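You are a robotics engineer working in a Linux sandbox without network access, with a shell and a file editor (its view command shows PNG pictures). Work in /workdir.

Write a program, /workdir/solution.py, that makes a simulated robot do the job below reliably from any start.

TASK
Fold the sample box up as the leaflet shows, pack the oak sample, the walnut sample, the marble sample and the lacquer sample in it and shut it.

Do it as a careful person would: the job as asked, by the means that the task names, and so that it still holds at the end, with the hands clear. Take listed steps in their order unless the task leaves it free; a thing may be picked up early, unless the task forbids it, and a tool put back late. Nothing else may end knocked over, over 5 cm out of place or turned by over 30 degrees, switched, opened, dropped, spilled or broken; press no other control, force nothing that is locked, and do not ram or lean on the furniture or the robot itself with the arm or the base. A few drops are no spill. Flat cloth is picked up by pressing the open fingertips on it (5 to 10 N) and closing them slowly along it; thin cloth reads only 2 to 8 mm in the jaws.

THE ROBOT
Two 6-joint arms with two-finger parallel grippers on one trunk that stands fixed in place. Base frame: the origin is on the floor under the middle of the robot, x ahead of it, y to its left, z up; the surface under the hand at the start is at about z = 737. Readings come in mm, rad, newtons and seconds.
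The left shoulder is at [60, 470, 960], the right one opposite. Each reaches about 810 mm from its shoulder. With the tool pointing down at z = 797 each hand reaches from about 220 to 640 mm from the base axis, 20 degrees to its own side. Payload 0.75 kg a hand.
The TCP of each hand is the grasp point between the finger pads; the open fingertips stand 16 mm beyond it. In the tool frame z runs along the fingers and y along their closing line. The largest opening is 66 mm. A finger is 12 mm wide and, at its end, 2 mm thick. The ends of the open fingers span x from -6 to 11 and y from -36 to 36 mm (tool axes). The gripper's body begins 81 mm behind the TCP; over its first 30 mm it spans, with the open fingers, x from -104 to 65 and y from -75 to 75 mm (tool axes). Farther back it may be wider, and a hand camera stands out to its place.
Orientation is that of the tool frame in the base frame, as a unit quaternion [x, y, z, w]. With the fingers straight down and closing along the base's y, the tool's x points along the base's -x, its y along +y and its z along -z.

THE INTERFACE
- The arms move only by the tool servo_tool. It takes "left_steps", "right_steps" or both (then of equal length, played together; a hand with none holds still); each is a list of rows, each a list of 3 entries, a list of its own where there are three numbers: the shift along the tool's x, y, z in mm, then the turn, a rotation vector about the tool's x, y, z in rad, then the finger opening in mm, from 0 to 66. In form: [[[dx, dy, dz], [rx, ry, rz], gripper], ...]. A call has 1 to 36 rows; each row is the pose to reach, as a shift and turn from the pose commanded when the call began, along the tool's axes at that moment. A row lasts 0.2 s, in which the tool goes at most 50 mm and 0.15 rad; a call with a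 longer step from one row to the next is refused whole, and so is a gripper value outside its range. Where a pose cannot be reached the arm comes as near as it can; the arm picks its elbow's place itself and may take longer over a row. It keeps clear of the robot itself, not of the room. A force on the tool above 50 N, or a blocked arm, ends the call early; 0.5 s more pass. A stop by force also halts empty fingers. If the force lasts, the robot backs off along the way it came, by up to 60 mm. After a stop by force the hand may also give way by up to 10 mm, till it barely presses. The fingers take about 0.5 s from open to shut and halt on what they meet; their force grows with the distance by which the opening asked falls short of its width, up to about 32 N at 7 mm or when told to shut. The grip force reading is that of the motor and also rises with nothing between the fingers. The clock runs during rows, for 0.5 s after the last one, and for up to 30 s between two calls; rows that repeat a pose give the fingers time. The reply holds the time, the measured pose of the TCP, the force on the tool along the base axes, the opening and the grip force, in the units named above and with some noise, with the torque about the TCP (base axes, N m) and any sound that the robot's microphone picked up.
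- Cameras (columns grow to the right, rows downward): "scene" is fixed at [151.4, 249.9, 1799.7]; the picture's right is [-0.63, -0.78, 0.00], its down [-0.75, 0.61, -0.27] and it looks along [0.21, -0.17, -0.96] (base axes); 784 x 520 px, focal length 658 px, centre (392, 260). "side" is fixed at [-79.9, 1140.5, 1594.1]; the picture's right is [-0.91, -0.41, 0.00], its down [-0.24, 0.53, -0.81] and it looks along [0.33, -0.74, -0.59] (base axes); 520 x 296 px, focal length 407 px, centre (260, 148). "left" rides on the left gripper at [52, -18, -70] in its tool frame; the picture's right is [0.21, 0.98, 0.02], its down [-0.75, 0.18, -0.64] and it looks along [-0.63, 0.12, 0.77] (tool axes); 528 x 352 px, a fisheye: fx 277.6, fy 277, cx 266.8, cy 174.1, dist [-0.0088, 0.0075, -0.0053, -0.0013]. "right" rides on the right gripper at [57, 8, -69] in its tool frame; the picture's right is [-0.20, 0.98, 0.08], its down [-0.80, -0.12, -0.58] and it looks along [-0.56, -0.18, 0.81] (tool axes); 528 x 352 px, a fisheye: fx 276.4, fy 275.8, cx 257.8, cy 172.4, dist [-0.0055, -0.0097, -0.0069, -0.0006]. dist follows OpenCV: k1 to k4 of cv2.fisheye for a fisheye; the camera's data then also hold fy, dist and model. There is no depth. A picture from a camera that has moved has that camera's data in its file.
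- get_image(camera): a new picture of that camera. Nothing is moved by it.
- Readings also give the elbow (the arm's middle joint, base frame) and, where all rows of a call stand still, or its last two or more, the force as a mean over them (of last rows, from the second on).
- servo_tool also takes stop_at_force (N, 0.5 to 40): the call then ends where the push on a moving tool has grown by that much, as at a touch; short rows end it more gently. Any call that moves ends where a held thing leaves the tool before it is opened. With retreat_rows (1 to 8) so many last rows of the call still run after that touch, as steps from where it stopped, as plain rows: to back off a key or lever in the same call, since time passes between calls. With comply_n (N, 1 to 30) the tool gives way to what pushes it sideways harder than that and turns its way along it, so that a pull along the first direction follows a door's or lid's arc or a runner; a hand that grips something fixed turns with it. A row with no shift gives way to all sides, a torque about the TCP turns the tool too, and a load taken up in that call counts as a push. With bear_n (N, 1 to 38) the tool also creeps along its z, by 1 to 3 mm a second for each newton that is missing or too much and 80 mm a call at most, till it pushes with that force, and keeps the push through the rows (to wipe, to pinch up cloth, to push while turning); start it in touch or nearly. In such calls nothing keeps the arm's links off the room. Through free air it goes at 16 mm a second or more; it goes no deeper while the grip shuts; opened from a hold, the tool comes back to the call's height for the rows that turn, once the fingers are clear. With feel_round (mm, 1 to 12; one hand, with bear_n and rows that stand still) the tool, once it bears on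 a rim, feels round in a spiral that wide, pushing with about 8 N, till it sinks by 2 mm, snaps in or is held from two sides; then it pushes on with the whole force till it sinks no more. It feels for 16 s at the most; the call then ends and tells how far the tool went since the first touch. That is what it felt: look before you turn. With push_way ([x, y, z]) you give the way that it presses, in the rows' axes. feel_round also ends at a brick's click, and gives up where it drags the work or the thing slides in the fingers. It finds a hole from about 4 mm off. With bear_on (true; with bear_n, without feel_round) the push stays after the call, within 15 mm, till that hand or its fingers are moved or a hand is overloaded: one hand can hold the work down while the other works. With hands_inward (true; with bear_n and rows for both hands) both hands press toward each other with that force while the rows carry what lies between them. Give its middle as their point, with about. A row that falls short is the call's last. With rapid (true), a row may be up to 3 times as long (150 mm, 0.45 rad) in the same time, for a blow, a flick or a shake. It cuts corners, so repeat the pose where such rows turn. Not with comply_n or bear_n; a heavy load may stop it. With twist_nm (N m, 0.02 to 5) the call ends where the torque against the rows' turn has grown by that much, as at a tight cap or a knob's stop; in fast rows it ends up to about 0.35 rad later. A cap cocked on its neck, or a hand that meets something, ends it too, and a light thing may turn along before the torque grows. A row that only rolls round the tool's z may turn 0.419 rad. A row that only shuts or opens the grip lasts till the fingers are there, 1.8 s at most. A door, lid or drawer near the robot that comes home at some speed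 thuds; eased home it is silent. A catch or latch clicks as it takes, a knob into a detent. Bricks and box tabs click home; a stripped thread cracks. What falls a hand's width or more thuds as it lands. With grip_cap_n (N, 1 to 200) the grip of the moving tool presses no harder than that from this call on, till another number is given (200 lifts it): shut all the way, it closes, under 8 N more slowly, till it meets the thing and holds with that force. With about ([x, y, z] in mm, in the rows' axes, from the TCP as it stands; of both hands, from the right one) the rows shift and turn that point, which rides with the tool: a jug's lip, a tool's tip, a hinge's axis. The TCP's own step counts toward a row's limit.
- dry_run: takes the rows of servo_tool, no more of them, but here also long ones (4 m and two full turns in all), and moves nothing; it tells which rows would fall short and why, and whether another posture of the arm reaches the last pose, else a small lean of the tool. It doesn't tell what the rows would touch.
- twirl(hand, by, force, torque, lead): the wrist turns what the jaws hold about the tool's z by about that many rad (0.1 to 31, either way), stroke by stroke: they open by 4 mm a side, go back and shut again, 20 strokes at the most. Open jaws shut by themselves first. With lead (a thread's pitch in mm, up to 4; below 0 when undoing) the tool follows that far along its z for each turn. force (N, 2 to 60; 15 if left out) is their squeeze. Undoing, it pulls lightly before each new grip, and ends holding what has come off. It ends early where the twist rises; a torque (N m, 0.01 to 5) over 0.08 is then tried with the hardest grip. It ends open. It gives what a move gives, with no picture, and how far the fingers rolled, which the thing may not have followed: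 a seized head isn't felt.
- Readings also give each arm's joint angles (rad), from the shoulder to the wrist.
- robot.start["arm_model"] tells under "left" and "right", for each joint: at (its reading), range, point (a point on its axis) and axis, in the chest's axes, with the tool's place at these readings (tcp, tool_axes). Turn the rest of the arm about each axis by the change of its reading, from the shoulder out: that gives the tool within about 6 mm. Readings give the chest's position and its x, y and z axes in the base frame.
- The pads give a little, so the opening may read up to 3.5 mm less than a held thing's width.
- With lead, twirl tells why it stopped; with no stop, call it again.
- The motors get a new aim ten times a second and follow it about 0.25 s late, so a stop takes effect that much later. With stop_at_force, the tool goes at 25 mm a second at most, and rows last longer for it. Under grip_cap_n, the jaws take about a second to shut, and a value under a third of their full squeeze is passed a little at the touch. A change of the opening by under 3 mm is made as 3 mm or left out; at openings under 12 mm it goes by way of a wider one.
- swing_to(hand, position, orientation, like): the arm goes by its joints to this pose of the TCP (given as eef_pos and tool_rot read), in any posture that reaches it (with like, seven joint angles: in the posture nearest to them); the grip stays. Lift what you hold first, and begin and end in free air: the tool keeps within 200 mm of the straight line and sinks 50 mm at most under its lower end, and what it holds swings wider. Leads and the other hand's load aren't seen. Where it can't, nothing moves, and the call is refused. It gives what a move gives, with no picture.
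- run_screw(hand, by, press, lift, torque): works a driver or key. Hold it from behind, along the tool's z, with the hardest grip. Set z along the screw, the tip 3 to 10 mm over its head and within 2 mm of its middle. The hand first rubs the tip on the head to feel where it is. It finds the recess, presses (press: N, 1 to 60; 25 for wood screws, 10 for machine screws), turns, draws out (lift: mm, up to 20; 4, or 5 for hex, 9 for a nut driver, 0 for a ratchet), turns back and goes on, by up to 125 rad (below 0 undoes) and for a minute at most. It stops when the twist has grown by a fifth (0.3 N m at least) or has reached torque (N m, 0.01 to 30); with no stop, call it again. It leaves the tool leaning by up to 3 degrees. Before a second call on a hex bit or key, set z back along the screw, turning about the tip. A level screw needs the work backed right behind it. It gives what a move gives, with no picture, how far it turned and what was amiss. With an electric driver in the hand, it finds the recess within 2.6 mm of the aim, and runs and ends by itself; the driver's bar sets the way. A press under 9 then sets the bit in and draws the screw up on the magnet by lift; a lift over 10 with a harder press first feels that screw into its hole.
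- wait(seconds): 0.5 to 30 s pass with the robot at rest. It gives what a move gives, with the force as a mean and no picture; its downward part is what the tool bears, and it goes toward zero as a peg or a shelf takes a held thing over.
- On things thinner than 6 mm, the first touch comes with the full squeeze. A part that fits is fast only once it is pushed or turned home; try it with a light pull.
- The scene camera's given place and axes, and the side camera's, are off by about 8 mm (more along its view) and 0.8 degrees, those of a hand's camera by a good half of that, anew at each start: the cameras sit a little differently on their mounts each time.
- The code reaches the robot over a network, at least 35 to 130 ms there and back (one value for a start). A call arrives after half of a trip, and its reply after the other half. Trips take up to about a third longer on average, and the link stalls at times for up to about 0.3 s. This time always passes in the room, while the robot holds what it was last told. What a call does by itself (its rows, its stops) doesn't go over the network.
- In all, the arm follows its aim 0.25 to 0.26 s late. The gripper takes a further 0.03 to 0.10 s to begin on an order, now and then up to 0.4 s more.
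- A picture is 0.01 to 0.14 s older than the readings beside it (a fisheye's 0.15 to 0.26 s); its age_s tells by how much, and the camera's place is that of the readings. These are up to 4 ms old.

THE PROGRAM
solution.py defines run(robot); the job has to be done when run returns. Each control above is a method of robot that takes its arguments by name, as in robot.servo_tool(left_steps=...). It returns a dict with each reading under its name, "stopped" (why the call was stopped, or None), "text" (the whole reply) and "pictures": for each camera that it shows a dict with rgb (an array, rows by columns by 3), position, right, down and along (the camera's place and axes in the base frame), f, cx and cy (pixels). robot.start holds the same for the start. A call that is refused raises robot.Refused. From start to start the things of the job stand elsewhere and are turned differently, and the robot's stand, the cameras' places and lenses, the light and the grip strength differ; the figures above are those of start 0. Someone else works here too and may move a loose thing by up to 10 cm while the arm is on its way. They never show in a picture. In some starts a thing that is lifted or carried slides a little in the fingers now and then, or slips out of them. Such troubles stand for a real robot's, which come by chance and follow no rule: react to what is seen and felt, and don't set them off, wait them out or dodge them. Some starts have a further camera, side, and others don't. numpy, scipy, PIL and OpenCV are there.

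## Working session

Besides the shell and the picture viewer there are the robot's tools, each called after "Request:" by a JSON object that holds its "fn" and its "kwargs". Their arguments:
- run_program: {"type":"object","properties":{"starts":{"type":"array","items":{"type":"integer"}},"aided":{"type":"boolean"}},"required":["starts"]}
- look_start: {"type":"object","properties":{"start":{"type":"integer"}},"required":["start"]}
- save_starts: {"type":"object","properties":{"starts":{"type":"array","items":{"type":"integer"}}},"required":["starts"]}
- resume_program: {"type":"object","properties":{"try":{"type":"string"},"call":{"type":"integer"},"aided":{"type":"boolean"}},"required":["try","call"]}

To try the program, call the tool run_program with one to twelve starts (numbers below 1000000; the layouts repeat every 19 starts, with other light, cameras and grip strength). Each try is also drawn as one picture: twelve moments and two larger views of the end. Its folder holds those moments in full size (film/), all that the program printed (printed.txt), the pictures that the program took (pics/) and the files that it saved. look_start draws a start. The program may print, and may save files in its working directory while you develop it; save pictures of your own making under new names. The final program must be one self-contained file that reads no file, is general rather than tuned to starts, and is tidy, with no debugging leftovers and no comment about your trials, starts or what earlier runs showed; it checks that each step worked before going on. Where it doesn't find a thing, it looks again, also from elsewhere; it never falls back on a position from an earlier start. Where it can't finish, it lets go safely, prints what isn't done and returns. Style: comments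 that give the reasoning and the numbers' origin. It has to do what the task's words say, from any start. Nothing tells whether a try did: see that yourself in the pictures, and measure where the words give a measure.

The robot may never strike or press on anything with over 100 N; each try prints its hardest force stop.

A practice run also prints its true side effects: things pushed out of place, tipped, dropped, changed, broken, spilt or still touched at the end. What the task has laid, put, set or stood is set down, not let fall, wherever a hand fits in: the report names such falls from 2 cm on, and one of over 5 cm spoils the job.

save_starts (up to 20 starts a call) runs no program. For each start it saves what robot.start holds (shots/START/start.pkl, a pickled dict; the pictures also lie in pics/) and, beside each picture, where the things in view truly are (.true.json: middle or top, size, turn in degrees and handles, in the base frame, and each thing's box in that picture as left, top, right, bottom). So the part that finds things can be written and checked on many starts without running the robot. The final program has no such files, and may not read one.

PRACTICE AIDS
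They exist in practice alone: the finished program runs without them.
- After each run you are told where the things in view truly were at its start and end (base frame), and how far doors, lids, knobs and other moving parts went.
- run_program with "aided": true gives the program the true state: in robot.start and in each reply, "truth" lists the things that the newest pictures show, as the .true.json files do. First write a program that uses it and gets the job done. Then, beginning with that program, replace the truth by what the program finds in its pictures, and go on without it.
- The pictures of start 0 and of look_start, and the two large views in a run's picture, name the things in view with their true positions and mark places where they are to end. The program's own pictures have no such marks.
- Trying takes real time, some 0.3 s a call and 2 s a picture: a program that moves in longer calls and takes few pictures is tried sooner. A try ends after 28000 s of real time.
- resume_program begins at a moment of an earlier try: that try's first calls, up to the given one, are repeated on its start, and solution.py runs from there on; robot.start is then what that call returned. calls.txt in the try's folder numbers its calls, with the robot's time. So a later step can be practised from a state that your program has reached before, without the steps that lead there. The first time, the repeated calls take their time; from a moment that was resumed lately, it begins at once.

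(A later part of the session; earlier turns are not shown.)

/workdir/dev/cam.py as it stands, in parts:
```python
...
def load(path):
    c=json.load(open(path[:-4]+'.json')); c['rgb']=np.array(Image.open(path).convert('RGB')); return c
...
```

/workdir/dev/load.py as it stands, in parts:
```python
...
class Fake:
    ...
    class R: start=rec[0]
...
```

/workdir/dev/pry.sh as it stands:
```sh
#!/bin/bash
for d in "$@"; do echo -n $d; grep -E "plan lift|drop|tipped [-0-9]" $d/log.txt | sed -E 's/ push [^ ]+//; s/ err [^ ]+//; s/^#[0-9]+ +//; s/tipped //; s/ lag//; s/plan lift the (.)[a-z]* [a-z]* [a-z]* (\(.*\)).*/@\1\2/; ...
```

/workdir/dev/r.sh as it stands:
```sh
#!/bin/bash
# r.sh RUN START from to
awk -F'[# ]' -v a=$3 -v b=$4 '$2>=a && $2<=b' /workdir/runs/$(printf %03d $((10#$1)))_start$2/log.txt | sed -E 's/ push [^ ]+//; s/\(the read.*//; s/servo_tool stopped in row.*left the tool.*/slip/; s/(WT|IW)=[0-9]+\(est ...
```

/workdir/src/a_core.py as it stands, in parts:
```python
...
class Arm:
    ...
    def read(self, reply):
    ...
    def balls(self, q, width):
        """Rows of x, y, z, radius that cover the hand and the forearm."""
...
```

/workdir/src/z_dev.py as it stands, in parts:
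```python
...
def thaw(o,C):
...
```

Request:
{"fn": "run_program", "kwargs": {"starts": [8,1,2,12,14,15], "aided": true}}

```text
start 8: the program ran to its end; ended at 1677 s after 739 calls; force stops 0; side effects: none; picture: runs/116_start8/film.png
truly, at the start (base frame, mm): sample box middle [374.0, 224.0, 732.0], turned 8.0 degrees; oak sample middle [386.0, -147.0, 739.0], turned 111.0 degrees; sample box inside top [374.0, 226.0, 733.0], turned 8.0 degrees; walnut sample middle [297.0, -45.0, 739.0], turned -160.0 degrees; marble sample middle [510.0, -135.0, 739.0], turned -128.0 degrees; lacquer sample middle [313.0, -211.0, 739.0], turned 168.0 degrees; sample box left front ear middle [275.0, 97.0, 732.0], turned to -0.0 degrees (shut 90.0, open 0.0); sample box front wall middle [389.0, 114.0, 732.0], turned to -0.0 degrees (shut 90.0, open 0.0); sample box wall top middle [393.0, 87.0, 732.0], turned to -0.0 degrees (shut 90.0, open 0.0); sample box left side middle [259.0, 208.0, 732.0], turned to 0.0 degrees (shut 90.0, open 0.0); sample box inner wall middle [397.0, 61.0, 732.0], turned to 0.0 degrees (shut 90.0, open 0.0); sample box right front ear middle [504.0, 129.0, 732.0], turned to -0.0 degrees (shut 90.0, open 0.0); sample box right side middle [489.0, 240.0, 732.0], turned to 0.0 degrees (shut 90.0, open 0.0); sample box left back ear middle [245.0, 317.0, 732.0], turned to 0.0 degrees (shut 90.0, open 0.0); sample box back wall middle [359.0, 334.0, 732.0], turned to -0.0 degrees (shut 90.0, open 0.0); sample box right back ear middle [473.0, 349.0, 732.0], turned to 0.0 degrees (shut 90.0, open 0.0)
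truly, at the end (base frame, mm): sample box middle [395.0, -35.0, 732.0], turned 0.0 degrees; oak sample middle [429.0, 3.0, 742.0], turned -179.0 degrees; sample box inside top [395.0, -33.0, 733.0], turned 0.0 degrees; walnut sample middle [362.0, 0.0, 742.0], turned 1.0 degrees; marble sample middle [428.0, -71.0, 742.0], turned 0.0 degrees; lacquer sample middle [362.0, -71.0, 742.0], turned -179.0 degrees; sample box wall top middle [395.0, -118.0, 780.0], turned to 89.1 degrees (shut 90.0, open 0.0); sample box left front ear middle [332.0, -118.0, 756.0], turned to 89.6 degrees (shut 90.0, open 0.0); sample box front wall middle [395.0, -122.0, 756.0], turned to 89.4 degrees (shut 90.0, open 0.0); sample box inner wall middle [395.0, -115.0, 756.0], turned to 90.0 degrees (shut 90.0, open 0.0); sample box lid flap middle [395.0, -110.0, 759.0], turned to 86.7 degrees (shut 90.0, open 0.0); sample box right front ear middle [457.0, -119.0, 756.0], turned to 89.6 degrees (shut 90.0, open 0.0); sample box left back ear middle [331.0, 49.0, 756.0], turned to 89.4 degrees (shut 90.0, open 0.0); sample box back wall middle [396.0, 53.0, 756.0], turned to 87.4 degrees (shut 90.0, open 0.0); sample box left side middle [304.0, -34.0, 756.0], turned to 89.6 degrees (shut 90.0, open 0.0); sample box left lid wing middle [309.0, -30.0, 761.0], turned to 91.7 degrees (shut 90.0, open 0.0)
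truly, parts that move: sample box left front ear turns from 90 (shut) to 0 (open) degrees: -0 at the start, -1.7 to 143.3 on the way, 89.6 at the end; sample box front wall turns from 90 (shut) to 0 (open) degrees: -0 at the start, -0.1 to 91.2 on the way, 89.4 at the end; sample box wall top turns from 90 (shut) to 0 (open) degrees: -0 at the start, -0 to 93.9 on the way, 89.1 at the end; sample box left side turns from 90 (shut) to 0 (open) degrees: 0 at the start, 0 to 135.2 on the way, 89.6 at the end; sample box inner wall turns from 90 (shut) to 0 (open) degrees: 0 at the start, -0.3 to 123.3 on the way, 90 at the end; sample box right front ear turns from 90 (shut) to 0 (open) degrees: -0 at the start, -3.4 to 144.9 on the way, 89.6 at the end; sample box right side turns from 90 (shut) to 0 (open) degrees: 0 at the start, 0 to 136.1 on the way, 89.6 at the end; sample box left back ear turns from 90 (shut) to 0 (open) degrees: 0 at the start, -1.7 to 155.6 on the way, 89.4 at the end

start 1: the program ran to its end; ended at 1662 s after 694 calls; force stops 0; side effects: none; picture: runs/116_start1/film.png
truly, at the start (base frame, mm): sample box middle [373.0, 129.0, 738.0], turned -12.0 degrees; oak sample middle [449.0, -283.0, 745.0], turned 145.0 degrees; sample box inside top [373.0, 130.0, 740.0], turned -12.0 degrees; walnut sample middle [561.0, -149.0, 745.0], turned -105.0 degrees; marble sample middle [254.0, -151.0, 745.0], turned -112.0 degrees; lacquer sample middle [224.0, -258.0, 745.0], turned 69.0 degrees; sample box left front ear middle [237.0, 42.0, 738.0], turned to -0.0 degrees (shut 90.0, open 0.0); sample box front wall middle [350.0, 20.0, 738.0], turned to -0.0 degrees (shut 90.0, open 0.0); sample box left side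 middle [260.0, 152.0, 738.0], turned to 0.0 degrees (shut 90.0, open 0.0); sample box wall top middle [345.0, -7.0, 738.0], turned to -0.0 degrees (shut 90.0, open 0.0); sample box inner wall middle [339.0, -33.0, 738.0], turned to 0.0 degrees (shut 90.0, open 0.0); sample box right front ear middle [463.0, -5.0, 738.0], turned to -0.0 degrees (shut 90.0, open 0.0); sample box left back ear middle [282.0, 260.0, 738.0], turned to 0.0 degrees (shut 90.0, open 0.0); sample box back wall middle [395.0, 237.0, 738.0], turned to -0.0 degrees (shut 90.0, open 0.0); sample box right side middle [486.0, 105.0, 738.0], turned to 0.0 degrees (shut 90.0, open 0.0); sample box right back ear middle [508.0, 213.0, 738.0], turned to 0.0 degrees (shut 90.0, open 0.0)
truly, at the end (base frame, mm): sample box middle [393.0, -28.0, 738.0], turned -1.0 degrees; oak sample middle [429.0, 12.0, 748.0], turned 180.0 degrees; sample box inside top [393.0, -27.0, 740.0], turned -1.0 degrees; walnut sample middle [362.0, 11.0, 748.0], turned -2.0 degrees; marble sample middle [423.0, -64.0, 748.0], turned -1.0 degrees; lacquer sample middle [356.0, -62.0, 748.0], turned 0.0 degrees; sample box wall top middle [391.0, -112.0, 786.0], turned to 89.3 degrees (shut 90.0, open 0.0); sample box left front ear middle [328.0, -110.0, 762.0], turned to 89.6 degrees (shut 90.0, open 0.0); sample box front wall middle [391.0, -115.0, 762.0], turned to 89.4 degrees (shut 90.0, open 0.0); sample box inner wall middle [391.0, -108.0, 763.0], turned to 89.9 degrees (shut 90.0, open 0.0); sample box lid flap middle [391.0, -104.0, 766.0], turned to 86.8 degrees (shut 90.0, open 0.0); sample box right front ear middle [453.0, -113.0, 762.0], turned to 89.6 degrees (shut 90.0, open 0.0); sample box left back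 ear middle [330.0, 56.0, 762.0], turned to 89.4 degrees (shut 90.0, open 0.0); sample box back wall middle [395.0, 59.0, 762.0], turned to 87.4 degrees (shut 90.0, open 0.0); sample box left side middle [301.0, -26.0, 762.0], turned to 89.6 degrees (shut 90.0, open 0.0); sample box left lid wing middle [307.0, -22.0, 767.0], turned to 92.1 degrees (shut 90.0, open 0.0)
truly, parts that move: sample box left front ear turns from 90 (shut) to 0 (open) degrees: -0 at the start, -3 to 144.1 on the way, 89.6 at the end; sample box front wall turns from 90 (shut) to 0 (open) degrees: -0 at the start, -0.3 to 90.8 on the way, 89.4 at the end; sample box left side turns from 90 (shut) to 0 (open) degrees: 0 at the start, 0 to 135.9 on the way, 89.6 at the end; sample box wall top turns from 90 (shut) to 0 (open) degrees: -0 at the start, -0 to 93.9 on the way, 89.3 at the end; sample box inner wall turns from 90 (shut) to 0 (open) degrees: 0 at the start, -0.3 to 125 on the way, 89.9 at the end; sample box right front ear turns from 90 (shut) to 0 (open) degrees: -0 at the start, -2.8 to 146.6 on the way, 89.6 at the end; sample box left back ear turns from 90 (shut) to 0 (open) degrees: 0 at the start, -2.9 to 153.5 on the way, 89.4 at the end; sample box back wall turns from 90 (shut) to 0 (open) degrees: -0 at the start, -1.8 to 90.6 on the way, 87.4 at the end

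start 2: the program ran to its end; ended at 1817 s after 786 calls; force stops 0; side effects: none; picture: runs/116_start2/film.png
truly, at the start (base frame, mm): sample box middle [481.0, 190.0, 733.0], turned 13.0 degrees; oak sample middle [457.0, -168.0, 740.0], turned -19.0 degrees; sample box inside top [480.0, 191.0, 734.0], turned 13.0 degrees; walnut sample middle [305.0, -159.0, 740.0], turned 94.0 degrees; marble sample middle [531.0, -239.0, 740.0], turned -91.0 degrees; lacquer sample middle [364.0, -62.0, 740.0], turned -152.0 degrees; sample box left side middle [368.0, 165.0, 733.0], turned to 0.0 degrees (shut 90.0, open 0.0); sample box left front ear middle [392.0, 55.0, 733.0], turned to -0.0 degrees (shut 90.0, open 0.0); sample box left back ear middle [344.0, 272.0, 733.0], turned to 0.0 degrees (shut 90.0, open 0.0); sample box front wall middle [505.0, 82.0, 733.0], turned to -0.0 degrees (shut 90.0, open 0.0); sample box wall top middle [511.0, 55.0, 733.0], turned to -0.0 degrees (shut 90.0, open 0.0); sample box inner wall middle [517.0, 29.0, 733.0], turned to 0.0 degrees (shut 90.0, open 0.0); sample box back wall middle [457.0, 298.0, 733.0], turned to -0.0 degrees (shut 90.0, open 0.0); sample box left lid wing middle [330.0, 381.0, 733.0], turned to 0.0 degrees (shut 90.0, open 0.0); sample box right side middle [594.0, 215.0, 733.0], turned to 0.0 degrees (shut 90.0, open 0.0); sample box right front ear middle [618.0, 105.0, 733.0], turned to -0.0 degrees (shut 90.0, open 0.0)
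truly, at the end (base frame, mm): sample box middle [406.0, -23.0, 733.0], turned 4.0 degrees; sample box inside top [406.0, -22.0, 734.0], turned 4.0 degrees; walnut sample middle [374.0, 12.0, 743.0], turned -178.0 degrees; marble sample middle [444.0, -52.0, 743.0], turned 5.0 degrees; lacquer sample middle [378.0, -58.0, 743.0], turned 5.0 degrees; sample box left front ear middle [349.0, -111.0, 757.0], turned to 89.6 degrees (shut 90.0, open 0.0); sample box wall top middle [412.0, -107.0, 781.0], turned to 90.7 degrees (shut 90.0, open 0.0); sample box front wall middle [412.0, -110.0, 757.0], turned to 89.4 degrees (shut 90.0, open 0.0); sample box inner wall middle [411.0, -103.0, 757.0], turned to 88.5 degrees (shut 90.0, open 0.0); sample box lid flap middle [411.0, -98.0, 761.0], turned to 86.9 degrees (shut 90.0, open 0.0); sample box left back ear middle [336.0, 56.0, 757.0], turned to 89.4 degrees (shut 90.0, open 0.0); sample box back wall middle [400.0, 64.0, 757.0], turned to 87.4 degrees (shut 90.0, open 0.0); sample box left side middle [314.0, -30.0, 757.0], turned to 89.6 degrees (shut 90.0, open 0.0); sample box left lid wing middle [320.0, -25.0, 762.0], turned to 93.1 degrees (shut 90.0, open 0.0); sample box right back ear middle [465.0, 64.0, 757.0], turned to 89.4 degrees (shut 90.0, open 0.0); sample box lid middle [405.0, -16.0, 781.0], turned to 92.7 degrees (shut 90.0, open 0.0)
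truly, parts that move: sample box left side turns from 90 (shut) to 0 (open) degrees: 0 at the start, 0 to 135.9 on the way, 89.6 at the end; sample box left front ear turns from 90 (shut) to 0 (open) degrees: -0 at the start, -2.9 to 145.5 on the way, 89.6 at the end; sample box left back ear turns from 90 (shut) to 0 (open) degrees: 0 at the start, -2.9 to 154.8 on the way, 89.4 at the end; sample box front wall turns from 90 (shut) to 0 (open) degrees: -0 at the start, -0.1 to 90.6 on the way, 89.4 at the end; sample box wall top turns from 90 (shut) to 0 (open) degrees: -0 at the start, -0 to 94 on the way, 90.7 at the end; sample box inner wall turns from 90 (shut) to 0 (open) degrees: 0 at the start, -0.3 to 124.1 on the way, 88.5 at the end; sample box back wall turns from 90 (shut) to 0 (open) degrees: -0 at the start, -3.1 to 90.6 on the way, 87.4 at the end; sample box left lid wing turns from 90 (shut) to 0 (open) degrees: 0 at the start, 0 to 156.7 on the way, 93.1 at the end

start 12: the program ran to its end; ended at 3256 s after 1669 calls; force stops 1, the hardest at 50 N; side effects: sb oak on the floor; picture: runs/116_start12/film.png
truly, at the start (base frame, mm): sample box middle [275.0, 244.0, 739.0], turned 43.0 degrees; oak sample middle [517.0, 18.0, 746.0], turned -51.0 degrees; sample box inside top [274.0, 245.0, 740.0], turned 43.0 degrees; walnut sample middle [426.0, 23.0, 746.0], turned -90.0 degrees; marble sample middle [566.0, 128.0, 746.0], turned -27.0 degrees; lacquer sample middle [546.0, 226.0, 746.0], turned -101.0 degrees; leaflet middle [486.0, 574.0, 870.0], turned -42.0 degrees; sample box right side middle [360.0, 323.0, 739.0], turned to 0.0 degrees (shut 90.0, open 0.0); sample box right back ear middle [284.0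, 403.0, 739.0], turned to 0.0 degrees (shut 90.0, open 0.0); sample box left front ear middle [268.0, 83.0, 739.0], turned to -0.0 degrees (shut 90.0, open 0.0); sample box right front ear middle [437.0, 241.0, 739.0], turned to -0.0 degrees (shut 90.0, open 0.0); sample box inner wall middle [388.0, 123.0, 739.0], turned to 0.0 degrees (shut 90.0, open 0.0); sample box wall top middle [370.0, 143.0, 739.0], turned to -0.0 degrees (shut 90.0, open 0.0); sample box right lid wing middle [202.0, 476.0, 739.0], turned to 0.0 degrees (shut 90.0, open 0.0); sample box back wall middle [200.0, 324.0, 739.0], turned to -0.0 degrees (shut 90.0, open 0.0); sample box front wall middle [351.0, 163.0, 739.0], turned to -0.0 degrees (shut 90.0, open 0.0)
truly, at the end (base frame, mm): sample box middle [418.0, 18.0, 739.0], turned 12.0 degrees; oak sample middle [1106.0, -928.0, 6.0], turned -168.0 degrees; sample box inside top [418.0, 20.0, 740.0], turned 12.0 degrees; walnut sample middle [648.0, -110.0, 746.0], turned -57.0 degrees; marble sample middle [627.0, 138.0, 746.0], turned 60.0 degrees; lacquer sample middle [585.0, 247.0, 746.0], turned -111.0 degrees; sample box lid flap middle [363.0, 269.0, 879.0], turned to 66.5 degrees (shut 90.0, open 0.0); sample box left lid wing middle [294.0, 181.0, 830.0], turned to 93.1 degrees (shut 90.0, open 0.0); sample box lid middle [377.0, 207.0, 813.0], turned to -0.9 degrees (shut 90.0, open 0.0); sample box right lid wing middle [463.0, 218.0, 830.0], turned to 90.1 degrees (shut 90.0, open 0.0); leaflet middle [486.0, 574.0, 870.0], turned -42.0 degrees; sample box back wall middle [395.0, 122.0, 753.0], turned to 35.4 degrees (shut 90.0, open 0.0); sample box left back ear middle [337.0, 85.0, 763.0], turned to 91.8 degrees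 (shut 90.0, open 0.0); sample box left front ear middle [375.0, -76.0, 763.0], turned to 89.6 degrees (shut 90.0, open 0.0); sample box right back ear middle [464.0, 112.0, 763.0], turned to 92.6 degrees (shut 90.0, open 0.0); sample box wall top middle [436.0, -63.0, 787.0], turned to 87.9 degrees (shut 90.0, open 0.0)
truly, parts that move: sample box right side turns from 90 (shut) to 0 (open) degrees: 0 at the start, 0 to 131.6 on the way, 89.7 at the end; sample box right back ear turns from 90 (shut) to 0 (open) degrees: 0 at the start, -0.3 to 157 on the way, 92.6 at the end; sample box left front ear turns from 90 (shut) to 0 (open) degrees: -0 at the start, -1.9 to 144.1 on the way, 89.6 at the end; sample box right front ear turns from 90 (shut) to 0 (open) degrees: -0 at the start, -1.5 to 153.3 on the way, 89.6 at the end; sample box inner wall turns from 90 (shut) to 0 (open) degrees: 0 at the start, -0.4 to 124.9 on the way, 91.2 at the end; sample box wall top turns from 90 (shut) to 0 (open) degrees: -0 at the start, -0 to 93.9 on the way, 87.9 at the end; sample box right lid wing turns from 90 (shut) to 0 (open) degrees: 0 at the start, 0 to 150.6 on the way, 90.1 at the end; sample box back wall turns from 90 (shut) to 0 (open) degrees: -0 at the start, -3.8 to 37.8 on the way, 35.4 at the end
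Could not pack the oak sample: the oak sample was not recognised from close by.

start 14: the program ran to its end; ended at 1702 s after 732 calls; force stops 0; side effects: none; picture: runs/116_start14/film.png
truly, at the start (base frame, mm): sample box middle [399.0, 244.0, 738.0], turned 7.0 degrees; oak sample middle [419.0, -22.0, 746.0], turned 65.0 degrees; sample box inside top [399.0, 246.0, 740.0], turned 7.0 degrees; walnut sample middle [294.0, -173.0, 746.0], turned -64.0 degrees; marble sample middle [284.0, -68.0, 746.0], turned 9.0 degrees; lacquer sample middle [429.0, -147.0, 746.0], turned 75.0 degrees; sample box front wall middle [413.0, 134.0, 738.0], turned to -0.0 degrees (shut 90.0, open 0.0); sample box wall top middle [417.0, 107.0, 738.0], turned to -0.0 degrees (shut 90.0, open 0.0); sample box left front ear middle [299.0, 118.0, 738.0], turned to -0.0 degrees (shut 90.0, open 0.0); sample box inner wall middle [420.0, 80.0, 738.0], turned to 0.0 degrees (shut 90.0, open 0.0); sample box left side middle [285.0, 229.0, 738.0], turned to 0.0 degrees (shut 90.0, open 0.0); sample box right front ear middle [528.0, 147.0, 738.0], turned to -0.0 degrees (shut 90.0, open 0.0); sample box right side middle [514.0, 259.0, 738.0], turned to 0.0 degrees (shut 90.0, open 0.0); sample box back wall middle [385.0, 354.0, 738.0], turned to -0.0 degrees (shut 90.0, open 0.0); sample box left back ear middle [271.0, 339.0, 738.0], turned to 0.0 degrees (shut 90.0, open 0.0); sample box right back ear middle [500.0, 368.0, 738.0], turned to 0.0 degrees (shut 90.0, open 0.0)
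truly, at the end (base frame, mm): sample box middle [395.0, -42.0, 738.0], turned 0.0 degrees; oak sample middle [428.0, -1.0, 749.0], turned 180.0 degrees; sample box inside top [395.0, -40.0, 740.0], turned 0.0 degrees; walnut sample middle [364.0, -4.0, 749.0], turned 0.0 degrees; marble sample middle [430.0, -76.0, 749.0], turned 0.0 degrees; lacquer sample middle [362.0, -79.0, 749.0], turned 179.0 degrees; sample box wall top middle [394.0, -126.0, 786.0], turned to 88.1 degrees (shut 90.0, open 0.0); sample box left front ear middle [332.0, -125.0, 762.0], turned to 89.6 degrees (shut 90.0, open 0.0); sample box front wall middle [394.0, -129.0, 762.0], turned to 89.4 degrees (shut 90.0, open 0.0); sample box inner wall middle [394.0, -122.0, 763.0], turned to 91.1 degrees (shut 90.0, open 0.0); sample box lid flap middle [394.0, -117.0, 766.0], turned to 86.8 degrees (shut 90.0, open 0.0); sample box right front ear middle [457.0, -126.0, 762.0], turned to 89.6 degrees (shut 90.0, open 0.0); sample box left side middle [303.0, -41.0, 762.0], turned to 89.6 degrees (shut 90.0, open 0.0); sample box left lid wing middle [308.0, -37.0, 767.0], turned to 91.9 degrees (shut 90.0, open 0.0); sample box left back ear middle [331.0, 42.0, 762.0], turned to 89.4 degrees (shut 90.0, open 0.0); sample box lid middle [395.0, -35.0, 786.0], turned to 92.9 degrees (shut 90.0, open 0.0)
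truly, parts that move: sample box front wall turns from 90 (shut) to 0 (open) degrees: -0 at the start, -0.1 to 90.6 on the way, 89.4 at the end; sample box wall top turns from 90 (shut) to 0 (open) degrees: -0 at the start, -0.1 to 93.8 on the way, 88.1 at the end; sample box left front ear turns from 90 (shut) to 0 (open) degrees: -0 at the start, -1.7 to 143.9 on the way, 89.6 at the end; sample box inner wall turns from 90 (shut) to 0 (open) degrees: 0 at the start, -0.3 to 123.8 on the way, 91.1 at the end; sample box left side turns from 90 (shut) to 0 (open) degrees: 0 at the start, 0 to 135.2 on the way, 89.6 at the end; sample box right front ear turns from 90 (shut) to 0 (open) degrees: -0 at the start, -0.7 to 146.9 on the way, 89.6 at the end; sample box right side turns from 90 (shut) to 0 (open) degrees: 0 at the start, 0 to 134.5 on the way, 89.6 at the end; sample box back wall turns from 90 (shut) to 0 (open) degrees: -0 at the start, -2.2 to 90.6 on the way, 87.4 at the end

start 15: the program ran to its end; ended at 1968 s after 848 calls; force stops 0; side effects: none; picture: runs/116_start15/film.png
truly, at the start (base frame, mm): sample box middle [472.0, 234.0, 736.0], turned 2.0 degrees; oak sample middle [567.0, -73.0, 744.0], turned 161.0 degrees; sample box inside top [472.0, 236.0, 737.0], turned 2.0 degrees; walnut sample middle [350.0, -78.0, 744.0], turned -57.0 degrees; marble sample middle [543.0, -199.0, 744.0], turned 155.0 degrees; lacquer sample middle [465.0, -111.0, 744.0], turned -110.0 degrees; sample box left front ear middle [362.0, 117.0, 736.0], turned to -0.0 degrees (shut 90.0, open 0.0); sample box left side middle [357.0, 229.0, 736.0], turned to 0.0 degrees (shut 90.0, open 0.0); sample box front wall middle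 [477.0, 123.0, 736.0], turned to -0.0 degrees (shut 90.0, open 0.0); sample box wall top middle [478.0, 96.0, 736.0], turned to -0.0 degrees (shut 90.0, open 0.0); sample box inner wall middle [479.0, 69.0, 736.0], turned to 0.0 degrees (shut 90.0, open 0.0); sample box left back ear middle [352.0, 339.0, 736.0], turned to 0.0 degrees (shut 90.0, open 0.0); sample box back wall middle [467.0, 345.0, 736.0], turned to -0.0 degrees (shut 90.0, open 0.0); sample box right front ear middle [592.0, 127.0, 736.0], turned to -0.0 degrees (shut 90.0, open 0.0); sample box right side middle [588.0, 239.0, 736.0], turned to 0.0 degrees (shut 90.0, open 0.0); sample box left lid wing middle [357.0, 449.0, 736.0], turned to 0.0 degrees (shut 90.0, open 0.0)
truly, at the end (base frame, mm): sample box middle [403.0, -22.0, 736.0], turned 5.0 degrees; oak sample middle [433.0, 20.0, 747.0], turned -175.0 degrees; sample box inside top [403.0, -20.0, 737.0], turned 5.0 degrees; walnut sample middle [369.0, 13.0, 747.0], turned 5.0 degrees; marble sample middle [441.0, -53.0, 747.0], turned -173.0 degrees; lacquer sample middle [373.0, -58.0, 747.0], turned 6.0 degrees; sample box left front ear middle [347.0, -110.0, 760.0], turned to 89.6 degrees (shut 90.0, open 0.0); sample box wall top middle [410.0, -105.0, 784.0], turned to 89.0 degrees (shut 90.0, open 0.0); sample box front wall middle [410.0, -109.0, 760.0], turned to 89.4 degrees (shut 90.0, open 0.0); sample box inner wall middle [409.0, -102.0, 761.0], turned to 90.1 degrees (shut 90.0, open 0.0); sample box lid flap middle [409.0, -97.0, 764.0], turned to 86.8 degrees (shut 90.0, open 0.0); sample box left back ear middle [332.0, 56.0, 760.0], turned to 89.4 degrees (shut 90.0, open 0.0); sample box right front ear middle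 [472.0, -100.0, 760.0], turned to 89.6 degrees (shut 90.0, open 0.0); sample box back wall middle [396.0, 65.0, 760.0], turned to 87.4 degrees (shut 90.0, open 0.0); sample box left side middle [312.0, -29.0, 760.0], turned to 89.6 degrees (shut 90.0, open 0.0); sample box left lid wing middle [317.0, -25.0, 765.0], turned to 92.7 degrees (shut 90.0, open 0.0)
truly, parts that move: sample box left front ear turns from 90 (shut) to 0 (open) degrees: -0 at the start, -1.9 to 142.1 on the way, 89.6 at the end; sample box left side turns from 90 (shut) to 0 (open) degrees: 0 at the start, 0 to 135.3 on the way, 89.6 at the end; sample box front wall turns from 90 (shut) to 0 (open) degrees: -0 at the start, -0.1 to 92.8 on the way, 89.4 at the end; sample box wall top turns from 90 (shut) to 0 (open) degrees: -0 at the start, -0 to 93.9 on the way, 89 at the end; sample box inner wall turns from 90 (shut) to 0 (open) degrees: 0 at the start, -0.3 to 124.4 on the way, 90.1 at the end; sample box left back ear turns from 90 (shut) to 0 (open) degrees: 0 at the start, -1.9 to 155.2 on the way, 89.4 at the end; sample box back wall turns from 90 (shut) to 0 (open) degrees: -0 at the start, -1.8 to 90.6 on the way, 87.4 at the end; sample box right front ear turns from 90 (shut) to 0 (open) degrees: -0 at the start, -0.5 to 147.1 on the way, 89.6 at the end
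```

```bash
cd /workdir && python3 dev/sum.py 116
```

```text
## 116_start1 last step 18 pushes 3 maxerr 5 
  [1]#71 the marble sample has moved LS135 RS135 RBE156 LBE153 RFE147 LFE144 pWT56 [9]tight-5 rWT75 rWT91 rWT94 RW154 LW156 FL110 
  [16]#604 the marble sample slipped out of the fingers bFL101 fL93
## 116_start12 last step 14 pushes 44 maxerr 6 LS135 
  [3]#335 the right side did not come up RS131 RBE157 LBE155 RFE153 LFE144 pWT57 [9]tight-7 
  [9]#629 the left arm was stopped: out of reach [9]tight-11 
  [9]#687 the left arm was stopped: out of reach [9]tight-10 
  [9]#890 the left arm was stopped: out of reach [9]tight-10 
  [9]#1056 the left arm was stopped: out of reach 
  [9]#1083 the right arm was stopped:  at 50 N  [9]tight-11 rWT81 rWT94 [9]tight4 
  [10]#1315 the blank does not get to its place RW150 LW155 FL112 
  [14]#1525 the oak sample was not gripped 
  [14]#1542 the oak sample was not gripped 
  [14]#1565 the oak sample was not gripped 
  [14]#1584 the oak sample was not gripped 
  [14]#1605 the oak sample was not recognised from close by 
  [14]#1621 the oak sample was not recognised from close by 
  [14]#1637 the oak sample was not recognised from close by 
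  [14]#1653 the oak sample was not recognised from close by 
  [14]#1669 the oak sample was not recognised from close by
## 116_start14 last step 18 pushes 5 maxerr 2 LS135 RS134 RBE155 LBE155 RFE146 LFE144 pWT56 [9]tight-8 rWT79 rWT94 RW152 LW156 FL110 bFL106 fL93
## 116_start15 last step 18 pushes 6 maxerr 3 
  [2]#237 the left side did not come up LS135 
  [3]#345 the right side did not come up RS134 RBE157 LBE155 RFE147 LFE141 pWT58 [9]tight-4 rWT81 rWT94 RW151 LW156 FL112 
  [14]#721 the oak sample slipped out of the fingers bFL106 fL93
## 116_start2 last step 18 pushes 7 maxerr 5 LS135 RS132 RBE158 LBE152 RFE142 LFE146 pWT57 [9]tight-5 rWT82 rWT94 RW148 LW156 FL112 bFL100 fL93
## 116_start8 last step 18 pushes 4 maxerr 3 LS135 RS135 RBE157 LBE154 RFE145 LFE143 pWT57 [9]tight-13 rWT73 rWT88 rWT94 RW155 LW157 FL111 
  [15]#628 the walnut sample has moved bFL103 fL93
```

```bash
cd /workdir && grep -E "=====|goal|pushed|JAMMED|sample |plan carry" runs/116_start12/log.txt | sed -E 's/ push [^ ]+//; s/ w[0-9.]+ / /; s/  +/ /g; s/\.\]/]/g; s/\. / /g' | cut -c1-110 | awk -F'[# ]' '$2<640'
```

```text
#0 ===== 0 find the blank and the samples t=0
#48 ===== 1 calibrate the hands t=98
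#48 goal [404 76 738.5] 0
#50 sample oak [514.5 12 ] moved 3 0.95 err [-2.5 -6 ] -1
#50 plan carry the oak sample right (24, 0, 1, 0) 9 9
#56 sample oak [514.5 10.5] moved 2 0.97 err [-2.5 -7.5] -1
#68 sample oak [ 590 -200] moved 0 0.95 err [-8 -9] -1
#70 sample walnut [426 18] moved 3 0.97 err [ 0 -5] -2
#70 plan carry the walnut sample right (36, 0, 1, 0) 21 21
#73 sample walnut [420 18] moved 6 0.94 err [-6 -5] -2
#83 sample walnut [ 640 -120] moved 0 0.97 err [ -8 -10] -2
#86 sample marble [567 118.5] moved 3 0.97 err [ 1 -9.5] -1
#86 plan carry the marble sample left (-24, -10, -1, 0) 9 9
#92 sample marble [565.5 117 ] moved 2 0.95 err [ -0.5 -11 ] -1
#104 sample marble [630 130] moved 0 0.97 err [ 3 -8] -1
#106 sample lacquer [547.5 217.5] moved 2 0.96 err [ 1.5 -8.5] -3
#106 plan carry the lacquer sample left (12, 0, 1, 0) 47 47
#112 sample lacquer [550.5 217.5] moved 3 0.97 err [ 4.5 -8.5] -3
#124 sample lacquer [590 240] moved 0 0.96 err [ 5 -7] -2
#147 pushed True [131 131] to [380 130] 42 lag 0,1,1 F17 err 4,134,2,3 
#152 goal [404 76 738.5] 0
#182 pushed False [117 138] to [393 24] 4 lag 1,1,1 F13 err 50,95,2,32 
#187 goal [404 76 738.5] 0
#199 pushed True [ 103 -144] to [408 75] 5 lag 0,-2,0 F21 err -23,-47,1,-5 
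#204 goal [404 76 738.5] 0
#218 pushed False [-122 174] to [407 77] 3 lag -1,0,1 F9 err -11,-13,1,6 
#251 ===== 2 fold the left side t=453
#297 ===== 3 fold the right side t=568
#297 goal [404 76 736.1] 0
#309 pushed False [140 -10] to [404 76] -0 lag 2,0,0 F17 err 24,-2,-1,2 
#391 ===== 4 fold the right back ear t=773
#414 ===== 5 fold the left back ear t=836
#429 ===== 6 calibrate the hands again t=882
#429 goal [424 21 736.4] 16
#444 pushed False [-114 280] to [416 21] 9 lag 0,0,0 F10 err -32,54,-2,-5 
#450 goal [424 21 736.4] 16
#461 pushed False [ 74 323] to [415 19] 11 lag 0,1,0 F9 err 3,-2,-2,-4 
#466 goal [424 21 736.4] 16
#476 pushed True [-92 120] to [418 18] 11 lag -2,-1,0 F14 err -9,-4,0,-1 
#481 goal [424 21 736.4] 16
#489 pushed False [ 74 323] to [419 17] 13 lag 1,0,0 F9 err 1,-3,0,-2 
#521 ===== 7 fold the right front ear t=1068
#547 ===== 8 fold the left front ear t=1140
#562 ===== 9 fold and lock the front wall t=1188
```

```bash
cd /workdir && dev/r.sh 116 12 575 700 | cut -c1-150; ls runs/116_start12/film
```

```text
#575 tipped -2.5 G8 lag -5,-3,-3 w54.3 F26 err -1,-5,-2,-1 tilt1 
#576 tipped 18.0 G5 lag -3,-1,-3 w53.7 F26 err -3,-7,-2,-1 WT=11 IW=11
#577 tipped 38.0 G8 lag -1,-1,-2 w51.6 F30 err -4,-11,-2,-2 WT=16 IW=30 LFE=112
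#584 look 0.96 [422. 24.] 14 err -1,-4,-3,0 WT=3 IW=13 LFE=86
#585 held fold the front wall (48, -20, -1) 16 ((0, 40, 2), 0, 0, -1, 66.0) 23 16 False
#594 look 0.90 [422. 24.] 14 err -1,-4,-2,0 
#598 up lag 3,-1,2 w62.1 F11 err -4,-6,-2,-1 FW=86 WT=14 IW=30 LFE=89
#601 curl lag 1,0,1 w62.4 F13 err -4,-6,-2,-1 FW=93 WT=18 IW=36 RFE=102 LFE=104
#604 curl lag 1,3,2 w62.6 F10 err -4,-5,-2,-1 WT=24 IW=53
#605 curl lag 1,2,3 w55.4 F9 err -4,-5,-2,-1 FW=89 IW=60 RFE=98 LFE=92
#607 curl lag 1,5,8 w47.8 F5 err -4,-5,-2,-1 WT=20 IW=73
#612 !! slip
#613 curl lag 1,4,4 w38.9 F14 err -4,-5,-2,-1 IW=100 RS=84 RFE=92
#615 !! slip
#616 !! slip
#617 curl lag 0,4,2 w31.9 F12 err -3,-3,-2,-2 IW=116 LS=85 RFE=90
#619 curl lag 0,2,0 w17.3 F12 err -3,-2,-2,-2 tilt2 WT=36 IW=125 RS=87 LS=87
#621 curl lag -1,0,-1 w10.5 F15 err -3,-1,-2,-2 WT=54 IW=122
#622 pinch lag -1,0,-1 w8.1 F14 err -3,-2,-2,-1 WT=57
#624 !! dry_run left hand would fall short: row 13, 14 (row 13: the arm would meet the other arm; short by 31.0 mm and 0.087 rad; another posture of t
#626 !! dry_run left hand would fall short: row 17, 18, 19, 20, 21 (row 17: the arm would meet the other arm; short by 20.0 mm and 0.017 rad; another 
#628 tight travel left [-108, -7, -120, -7, -9]
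#629 !! servo_tool left hand out of reach, approached as far as the arm can: row 22 (row 22: the arm would meet the other arm; short by 12.0 mm and 0.
#629 SETBACK the left arm was stopped: out of reach
#641 look 0.93 [410. 7.] 12 err -2,-3,-2,-1 FW=52 WT=32(est 24) IW=72(est 80) RS=78 LS=81 RFE=88(est 93) LFE=86
#642 held fold the front wall (35, -10, -1) 20 ((0, 40, 2), 0, 0, -1, 66.0) 23 20 False
#653 look 0.97 [411. 9.] 12 err -2,-1,-2,-1 WT=32(est 25) IW=72(est 80) RFE=88(est 93)
#657 up lag 1,-4,-3 w65.9 F9 err -2,-1,-2,-1 FW=68
#658 curl lag 1,-5,-3 w65.9 F5 err -2,-1,-2,-1 IW=69 RFE=91
#659 curl lag 1,-4,-2 w65.9 F6 err -2,-1,-2,-1 FW=77 RFE=97
#662 curl lag 2,0,3 w54.3 F7 err -2,-1,-2,-1 FW=80 WT=29 RFE=91
#664 !! slip
#666 curl lag 3,0,4 w47.8 F3 err -2,-1,-2,-1 IW=78 RS=82 RFE=88 LFE=88
#671 curl lag -3,-1,-5 w39.7 F12 err 2,-3,-2,0 FW=87 WT=40 IW=96 RS=86 LS=86
#673 curl lag -2,0,-5 w30.0 F13 err 2,-1,-2,0 WT=44 IW=104
#674 !! slip
#676 curl lag -1,0,-4 w18.9 F13 err 0,-2,-2,0 FW=90 WT=48 IW=115
#677 !! slip
#679 curl lag -1,0,-4 w8.1 F14 err 1,-3,-2,0 WT=60 IW=119 RS=88 LS=88 RFE=90 LFE=90
#680 pinch lag -1,-1,-4 w8.1 F15 err 1,-3,-2,0 
#682 !! dry_run left hand would fall short: row 12, 13, 14 (row 12: the arm would meet the other arm; short by 25.0 mm and 0.07 rad; another posture o
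#686 tight travel left [-110, -11, -16, -11, -13]
#687 !! servo_tool left hand out of reach, approached as far as the arm can: row 19 (row 19: the arm would meet the other arm; short by 3.0 mm and 0.0
#687 SETBACK the left arm was stopped: out of reach
#699 look 0.94 [403. -9.] 10 err -2,0,-2,-1 FW=52(est 47) WT=33 IW=72 RS=78 LS=81 RFE=88(est 93) LFE=86
#699 goal [424. 21. 734.8] 16
#700 plan blank left (15, -1) 13 13

00_0s.png
01_104s.png
02_268s.png
03_681s.png
04_1056s.png
05_1622s.png
06_2467s.png
07_3041s.png
08_3143s.png
09_3182s.png
10_3227s.png
11_3256s.png
```

View /workdir/runs/116_start12/film.png

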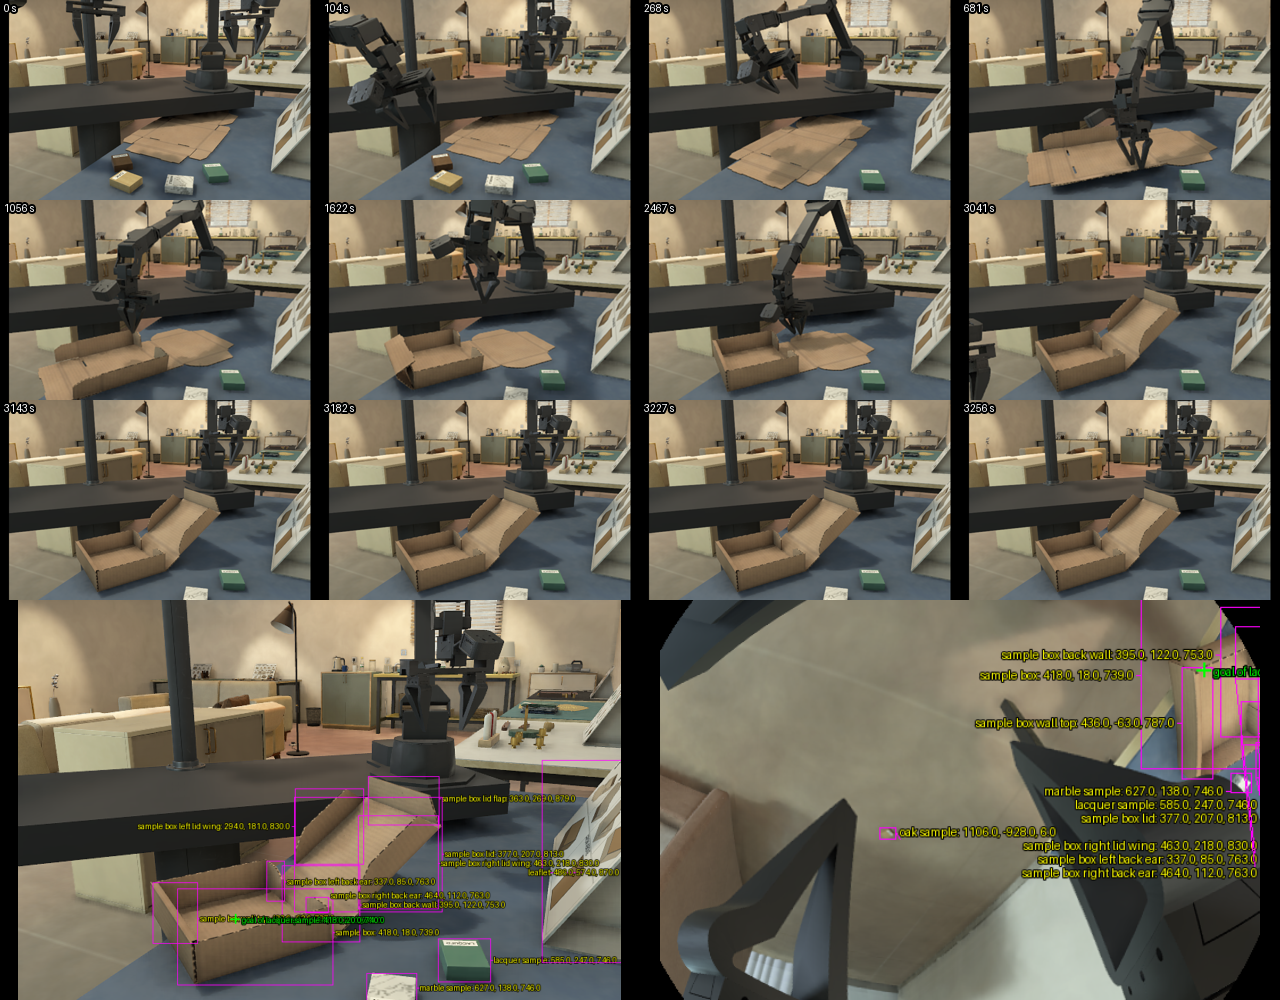

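```bash
cd /workdir && dev/r.sh 116 12 1490 1605 | cut -c1-130; awk -F'[# ]' '$2>699 && $2<1400' runs/116_start12/log.txt | grep -E "pushed|look|SETB|held|thumb \(" | sed -E 's/ push [^ ]+//; s/ w[0-9.]+ / /; s/  +/ /g; s/\.\]/]/g; s/\. / /g; s/ err.*//; s/^#[0-9]+ //; s/look 0...//; s/pushed //' | cut -c1-60 | head -60 | tr '\n' '|'
```

```text
#1491 over lag 3,2,0 w2.7 F12 err -1,-5,-1,0 L=-3 FL=-33 LW=155
#1498 look 0.81 [420. 15.] 12 err -1,-6,-1,0 
#1498 ===== 13 fold the flap t=2898
#1498 held fold the flap (0, 0, 1) 30 ((0, 0, 2), 0, 15, 1, 66.0) 22 30 True
#1502 grip lag 2,0,0 w1.9 F8 err -1,-6,-1,0 FL=-10
#1503 over lag 1,2,0 w1.9 F13 err -1,-6,-1,0 L=-0 FL=112
#1510 look 0.89 [420. 15.] 12 err 0,-6,-1,0 
#1510 ===== 14 pack the oak sample t=2945
#1514 sample oak [ 594.5 -197. ] moved 5 0.9 err [-3.5 -6. ] -2
#1514 plan carry the oak sample right (24, -10, 1, 0) 18 18
#1520 sample oak [ 588.5 -197. ] moved 6 0.95 err [-9.5 -6. ] -2
#1524 down lag 1,2,1 w65.6 F11 err 1,-3,-1,0 FL=66 RW=90 LW=93
#1525 gripped lag 5,4,5 w0.0 F5 err 1,-3,-1,0 
#1525 SETBACK the oak sample was not gripped
#1533 look 0.87 [418. 14.] 12 err 0,-4,-1,0 BW=35
#1536 sample oak [ 606.5 -210.5] moved 22 0.84 err [-3.5 -5.5] 1
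#1536 plan carry the oak sample right (24, -10, 1, 0) 19 19
#1539 sample oak [ 599. -212.] moved 8 0.93 err [-11. -7.] -3
#1541 down lag -1,0,0 w65.9 F13 err 0,-4,-1,0 
#1542 gripped lag 3,2,3 w0.0 F8 err 0,-4,-1,0 
#1542 SETBACK the oak sample was not gripped
#1550 look 0.85 [418. 14.] 12 err -1,-4,-1,0 
#1553 sample oak [ 621.5 -227. ] moved 27 0.8 err [-4.5 -6. ] 1
#1553 plan carry the oak sample right (24, -10, 1, 0) 19 19
#1559 sample oak [ 617. -227.] moved 4 0.92 err [-9. -6.] 1
#1564 down lag 1,-2,1 w65.9 F10 err -1,-4,-1,0 
#1565 gripped lag 5,0,5 w0.0 F3 err -1,-4,-1,0 
#1565 SETBACK the oak sample was not gripped
#1573 look 0.87 [419. 14.] 12 err 0,-4,-1,0 
#1576 sample oak [ 638. -248.] moved 30 0.75 err [-5. -7.] 0
#1576 plan carry the oak sample right (24, -10, 1, 0) 19 19
#1581 sample oak [ 633.5 -248. ] moved 4 0.69 err [-9.5 -7. ] 0
#1583 down lag -1,2,0 w65.9 F14 err 0,-4,-1,0 
#1584 !! servo_tool heard: thud, thud
#1584 gripped lag 1,2,1 w0.0 F10 err 0,-4,-1,0 
#1584 SETBACK the oak sample was not gripped
#1592 look 0.87 [419. 14.] 12 err 0,-4,-1,0 
#1595 respot failed oak []
#1599 respot failed oak []
#1603 respot failed oak []
#1605 SETBACK the oak sample was not recognised from close by

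True [-122 174] to [418 14] 10 lag 0,-2,0 F10| [407 1] 6|True [-122 174] to [413 16] 6 lag -1,-1,0 F10| [406 13] 4|False [-114 280] to [411 3] 6 lag 0,-1,-1 F7| [413 2] 5|False [120 170] to [410 7] 8 lag 1,0,0 F16| [409 4] 8|True [-122 174] to [414 17] 8 lag -1,-4,0 F10| [411 11] 6|False [ 74 323] to [410 11] 8 lag 1,-1,1 F10| [409 10] 8|True [-122 174] to [415 18] 8 lag -2,-2,0 F10| [412 13] 6|False [ 74 323] to [411 13] 9 lag -1,0,0 F10| [410 11] 9|True [-122 174] to [415 18] 9 lag -1,-1,0 F9| [413 15] 7|False [ 74 323] to [411 14] 9 lag 0,0,0 F10| [410 12] 9|held fold the front wall (35, -10, -1) 18 ((0, 40, 2), 0, 0,| [412 15] 9|!! servo_tool stopped in row 3 (right hand): the held thing |!! servo_tool stopped in row 3 (right hand): the held thing |!! servo_tool stopped in row 1 (right hand): the held thing |!! servo_tool stopped in row 1 (right hand): the held thing |SETBACK the left arm was stopped: out of reach| [400 4] 8|True [-122 174] to [416 16] 8 lag -5,-2,-1 F20| [411 15] 7|False [-114 280] to [414 8] 8 lag 2,0,-1 F6| [416 8] 8|False [120 170] to [413 12] 10 lag -1,-2,0 F15| [413 9] 10|True [-122 174] to [417 20] 10 lag 0,0,1 F10| [414 17] 8|False [-56 336] to [416 8] 10 lag -1,0,0 F8| [417 7] 10|True [-122 174] to [418 19] 10 lag 0,-3,0 F10| [419 14] 8|False [ 74 323] to [417 13] 12 lag 0,0,0 F11| [416 10] 11|held fold the front wall (35, -10, -1) 14 ((0, 40, 2), 0, 0,| [417 14] 12|!! servo_tool stopped in row 1 (right hand): the held thing |!! servo_tool stopped in row 3 (right hand): the held thing |!! servo_tool stopped in row 1 (right hand): the held thing |!! servo_tool stopped in row 1 (right hand): the held thing |SETBACK the left arm was stopped: out of reach| [407 3] 13|held fold the front wall (35, -10, -1) 25 ((0, 40, 2), 0, 15| [407 4] 13|SETBACK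 the right arm was stopped: stopped in row 2 (left ha| [407 3] 13|held fold the front wall (35, -10, -1) 26 ((0, 40, 2), 0, 15| [407 3] 13|!! servo_tool stopped in row 1 (right hand): the held thing |!! servo_tool stopped in row 1 (right hand): the held thing |!! servo_tool stopped in row 1 (right hand): the held thing |!! servo_tool stopped in row 1 (right hand): the held thing |
```

```bash
cd /workdir && grep -E "left hand out of reach|thumb \(" runs/116_start*/log.txt | sed -E 's/runs\/116_//; s/log.txt//; s/ push.*//; s/!! servo_tool left hand out of reach, approached as far as the arm can//' | cut -c1-150; cat > tmp/q.py <<'E'
exec(open('/workdir/dev/load.py').read())
b=thaw(pickle.loads(zlib.decompress(open('runs/116_start12/state_9.pkz','rb').read()))[0],{})
J=np.loadtxt('runs/116_start12/joints.txt'); L,R=b.rig.arms
print('drift',L.drift.round(),R.drift.round(),'offs',np.degrees(L.offset).round(1),np.degrees(R.offset).round(1))
for n in map(int,sys.argv[1:]):
    r=J[(J[:,0]<=n)&(J[:,1]==-1)][-1]; 
    for l in J[(J[:,0]>=n)&(J[:,1]==1)][:1]:
        for tag,ql,qr in (('true',l[10:16],r[10:16]),('cmd',l[10:16]-L.offset,r[16:22]-R.offset)):
            A,B=L.balls(ql,0),R.balls(qr,8)
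            if tag=='cmd': A[:,:3]-=L.shift; B[:,:3]-=R.shift
            D=cdist(A[:,:3],B[:,:3])-A[:,3:]-B[:,3]; o=np.argsort(D.ravel())[:3]
            print(n,int(l[0]),tag,[(tuple(map(int,np.unravel_index(k,D.shape))),round(D.ravel()[k])) for k in o])
E
python3 tmp/q.py 629 687 890 1056; grep -n "" runs/116_start12/calls.txt | sed -n '629,631p' | cut -c1-300
```

```text
start1/:#463   thumb (20, 34, 1) lag 1,-1,2
start12/:#629 : row 22 (row 22: the arm would meet the other arm; short by 12.0 mm and 0.035 rad)
start12/:#687 : row 19 (row 19: the arm would meet the other arm; short by 3.0 mm and 0.0 rad)
start12/:#890 : row 22 (row 22: the arm would meet the other arm; short by 28.0 mm and 0.07 rad)
start12/:#1056 : row 19 (row 19: the arm would meet the other arm; short by 16.0 mm and 0.052 rad)
start12/:#1145   thumb (20, 42, 1) lag 2,-1,2
start14/:#517   thumb (28, 26, 1) lag 1,-2,3
start15/:#614   thumb (20, 34, 1) lag 0,2,0
start2/:#565   thumb (20, 34, 1) lag -1,0,2
start8/:#500   thumb (20, 34, 1) lag 0,-1,2
drift [ 8. 10.  4.] [-0.  2.  6.] offs [ 1.8  0.3 -0.4 -2.8 -1.1 -0.3] [ 0.3  1.1 -0.3 -2.9  1.5 -3.4]
629 632 true [((8, 14), 355), ((8, 18), 363), ((8, 11), 364)]
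629 632 cmd [((8, 11), 360), ((8, 14), 360), ((8, 13), 368)]
687 690 true [((8, 14), 366), ((8, 18), 373), ((8, 11), 374)]
687 690 cmd [((8, 11), 369), ((8, 14), 371), ((8, 13), 378)]
890 893 true [((8, 14), 363), ((8, 18), 371), ((8, 11), 372)]
890 893 cmd [((8, 11), 365), ((8, 14), 366), ((8, 13), 373)]
1056 1059 true [((8, 14), 367), ((8, 18), 374), ((8, 11), 374)]
1056 1059 cmd [((8, 11), 368), ((8, 14), 370), ((8, 13), 377)]
629:629 1318.5 s servo_tool
630:630 1319.3 s swing_to
631:631 1319.4 s dry_run
```

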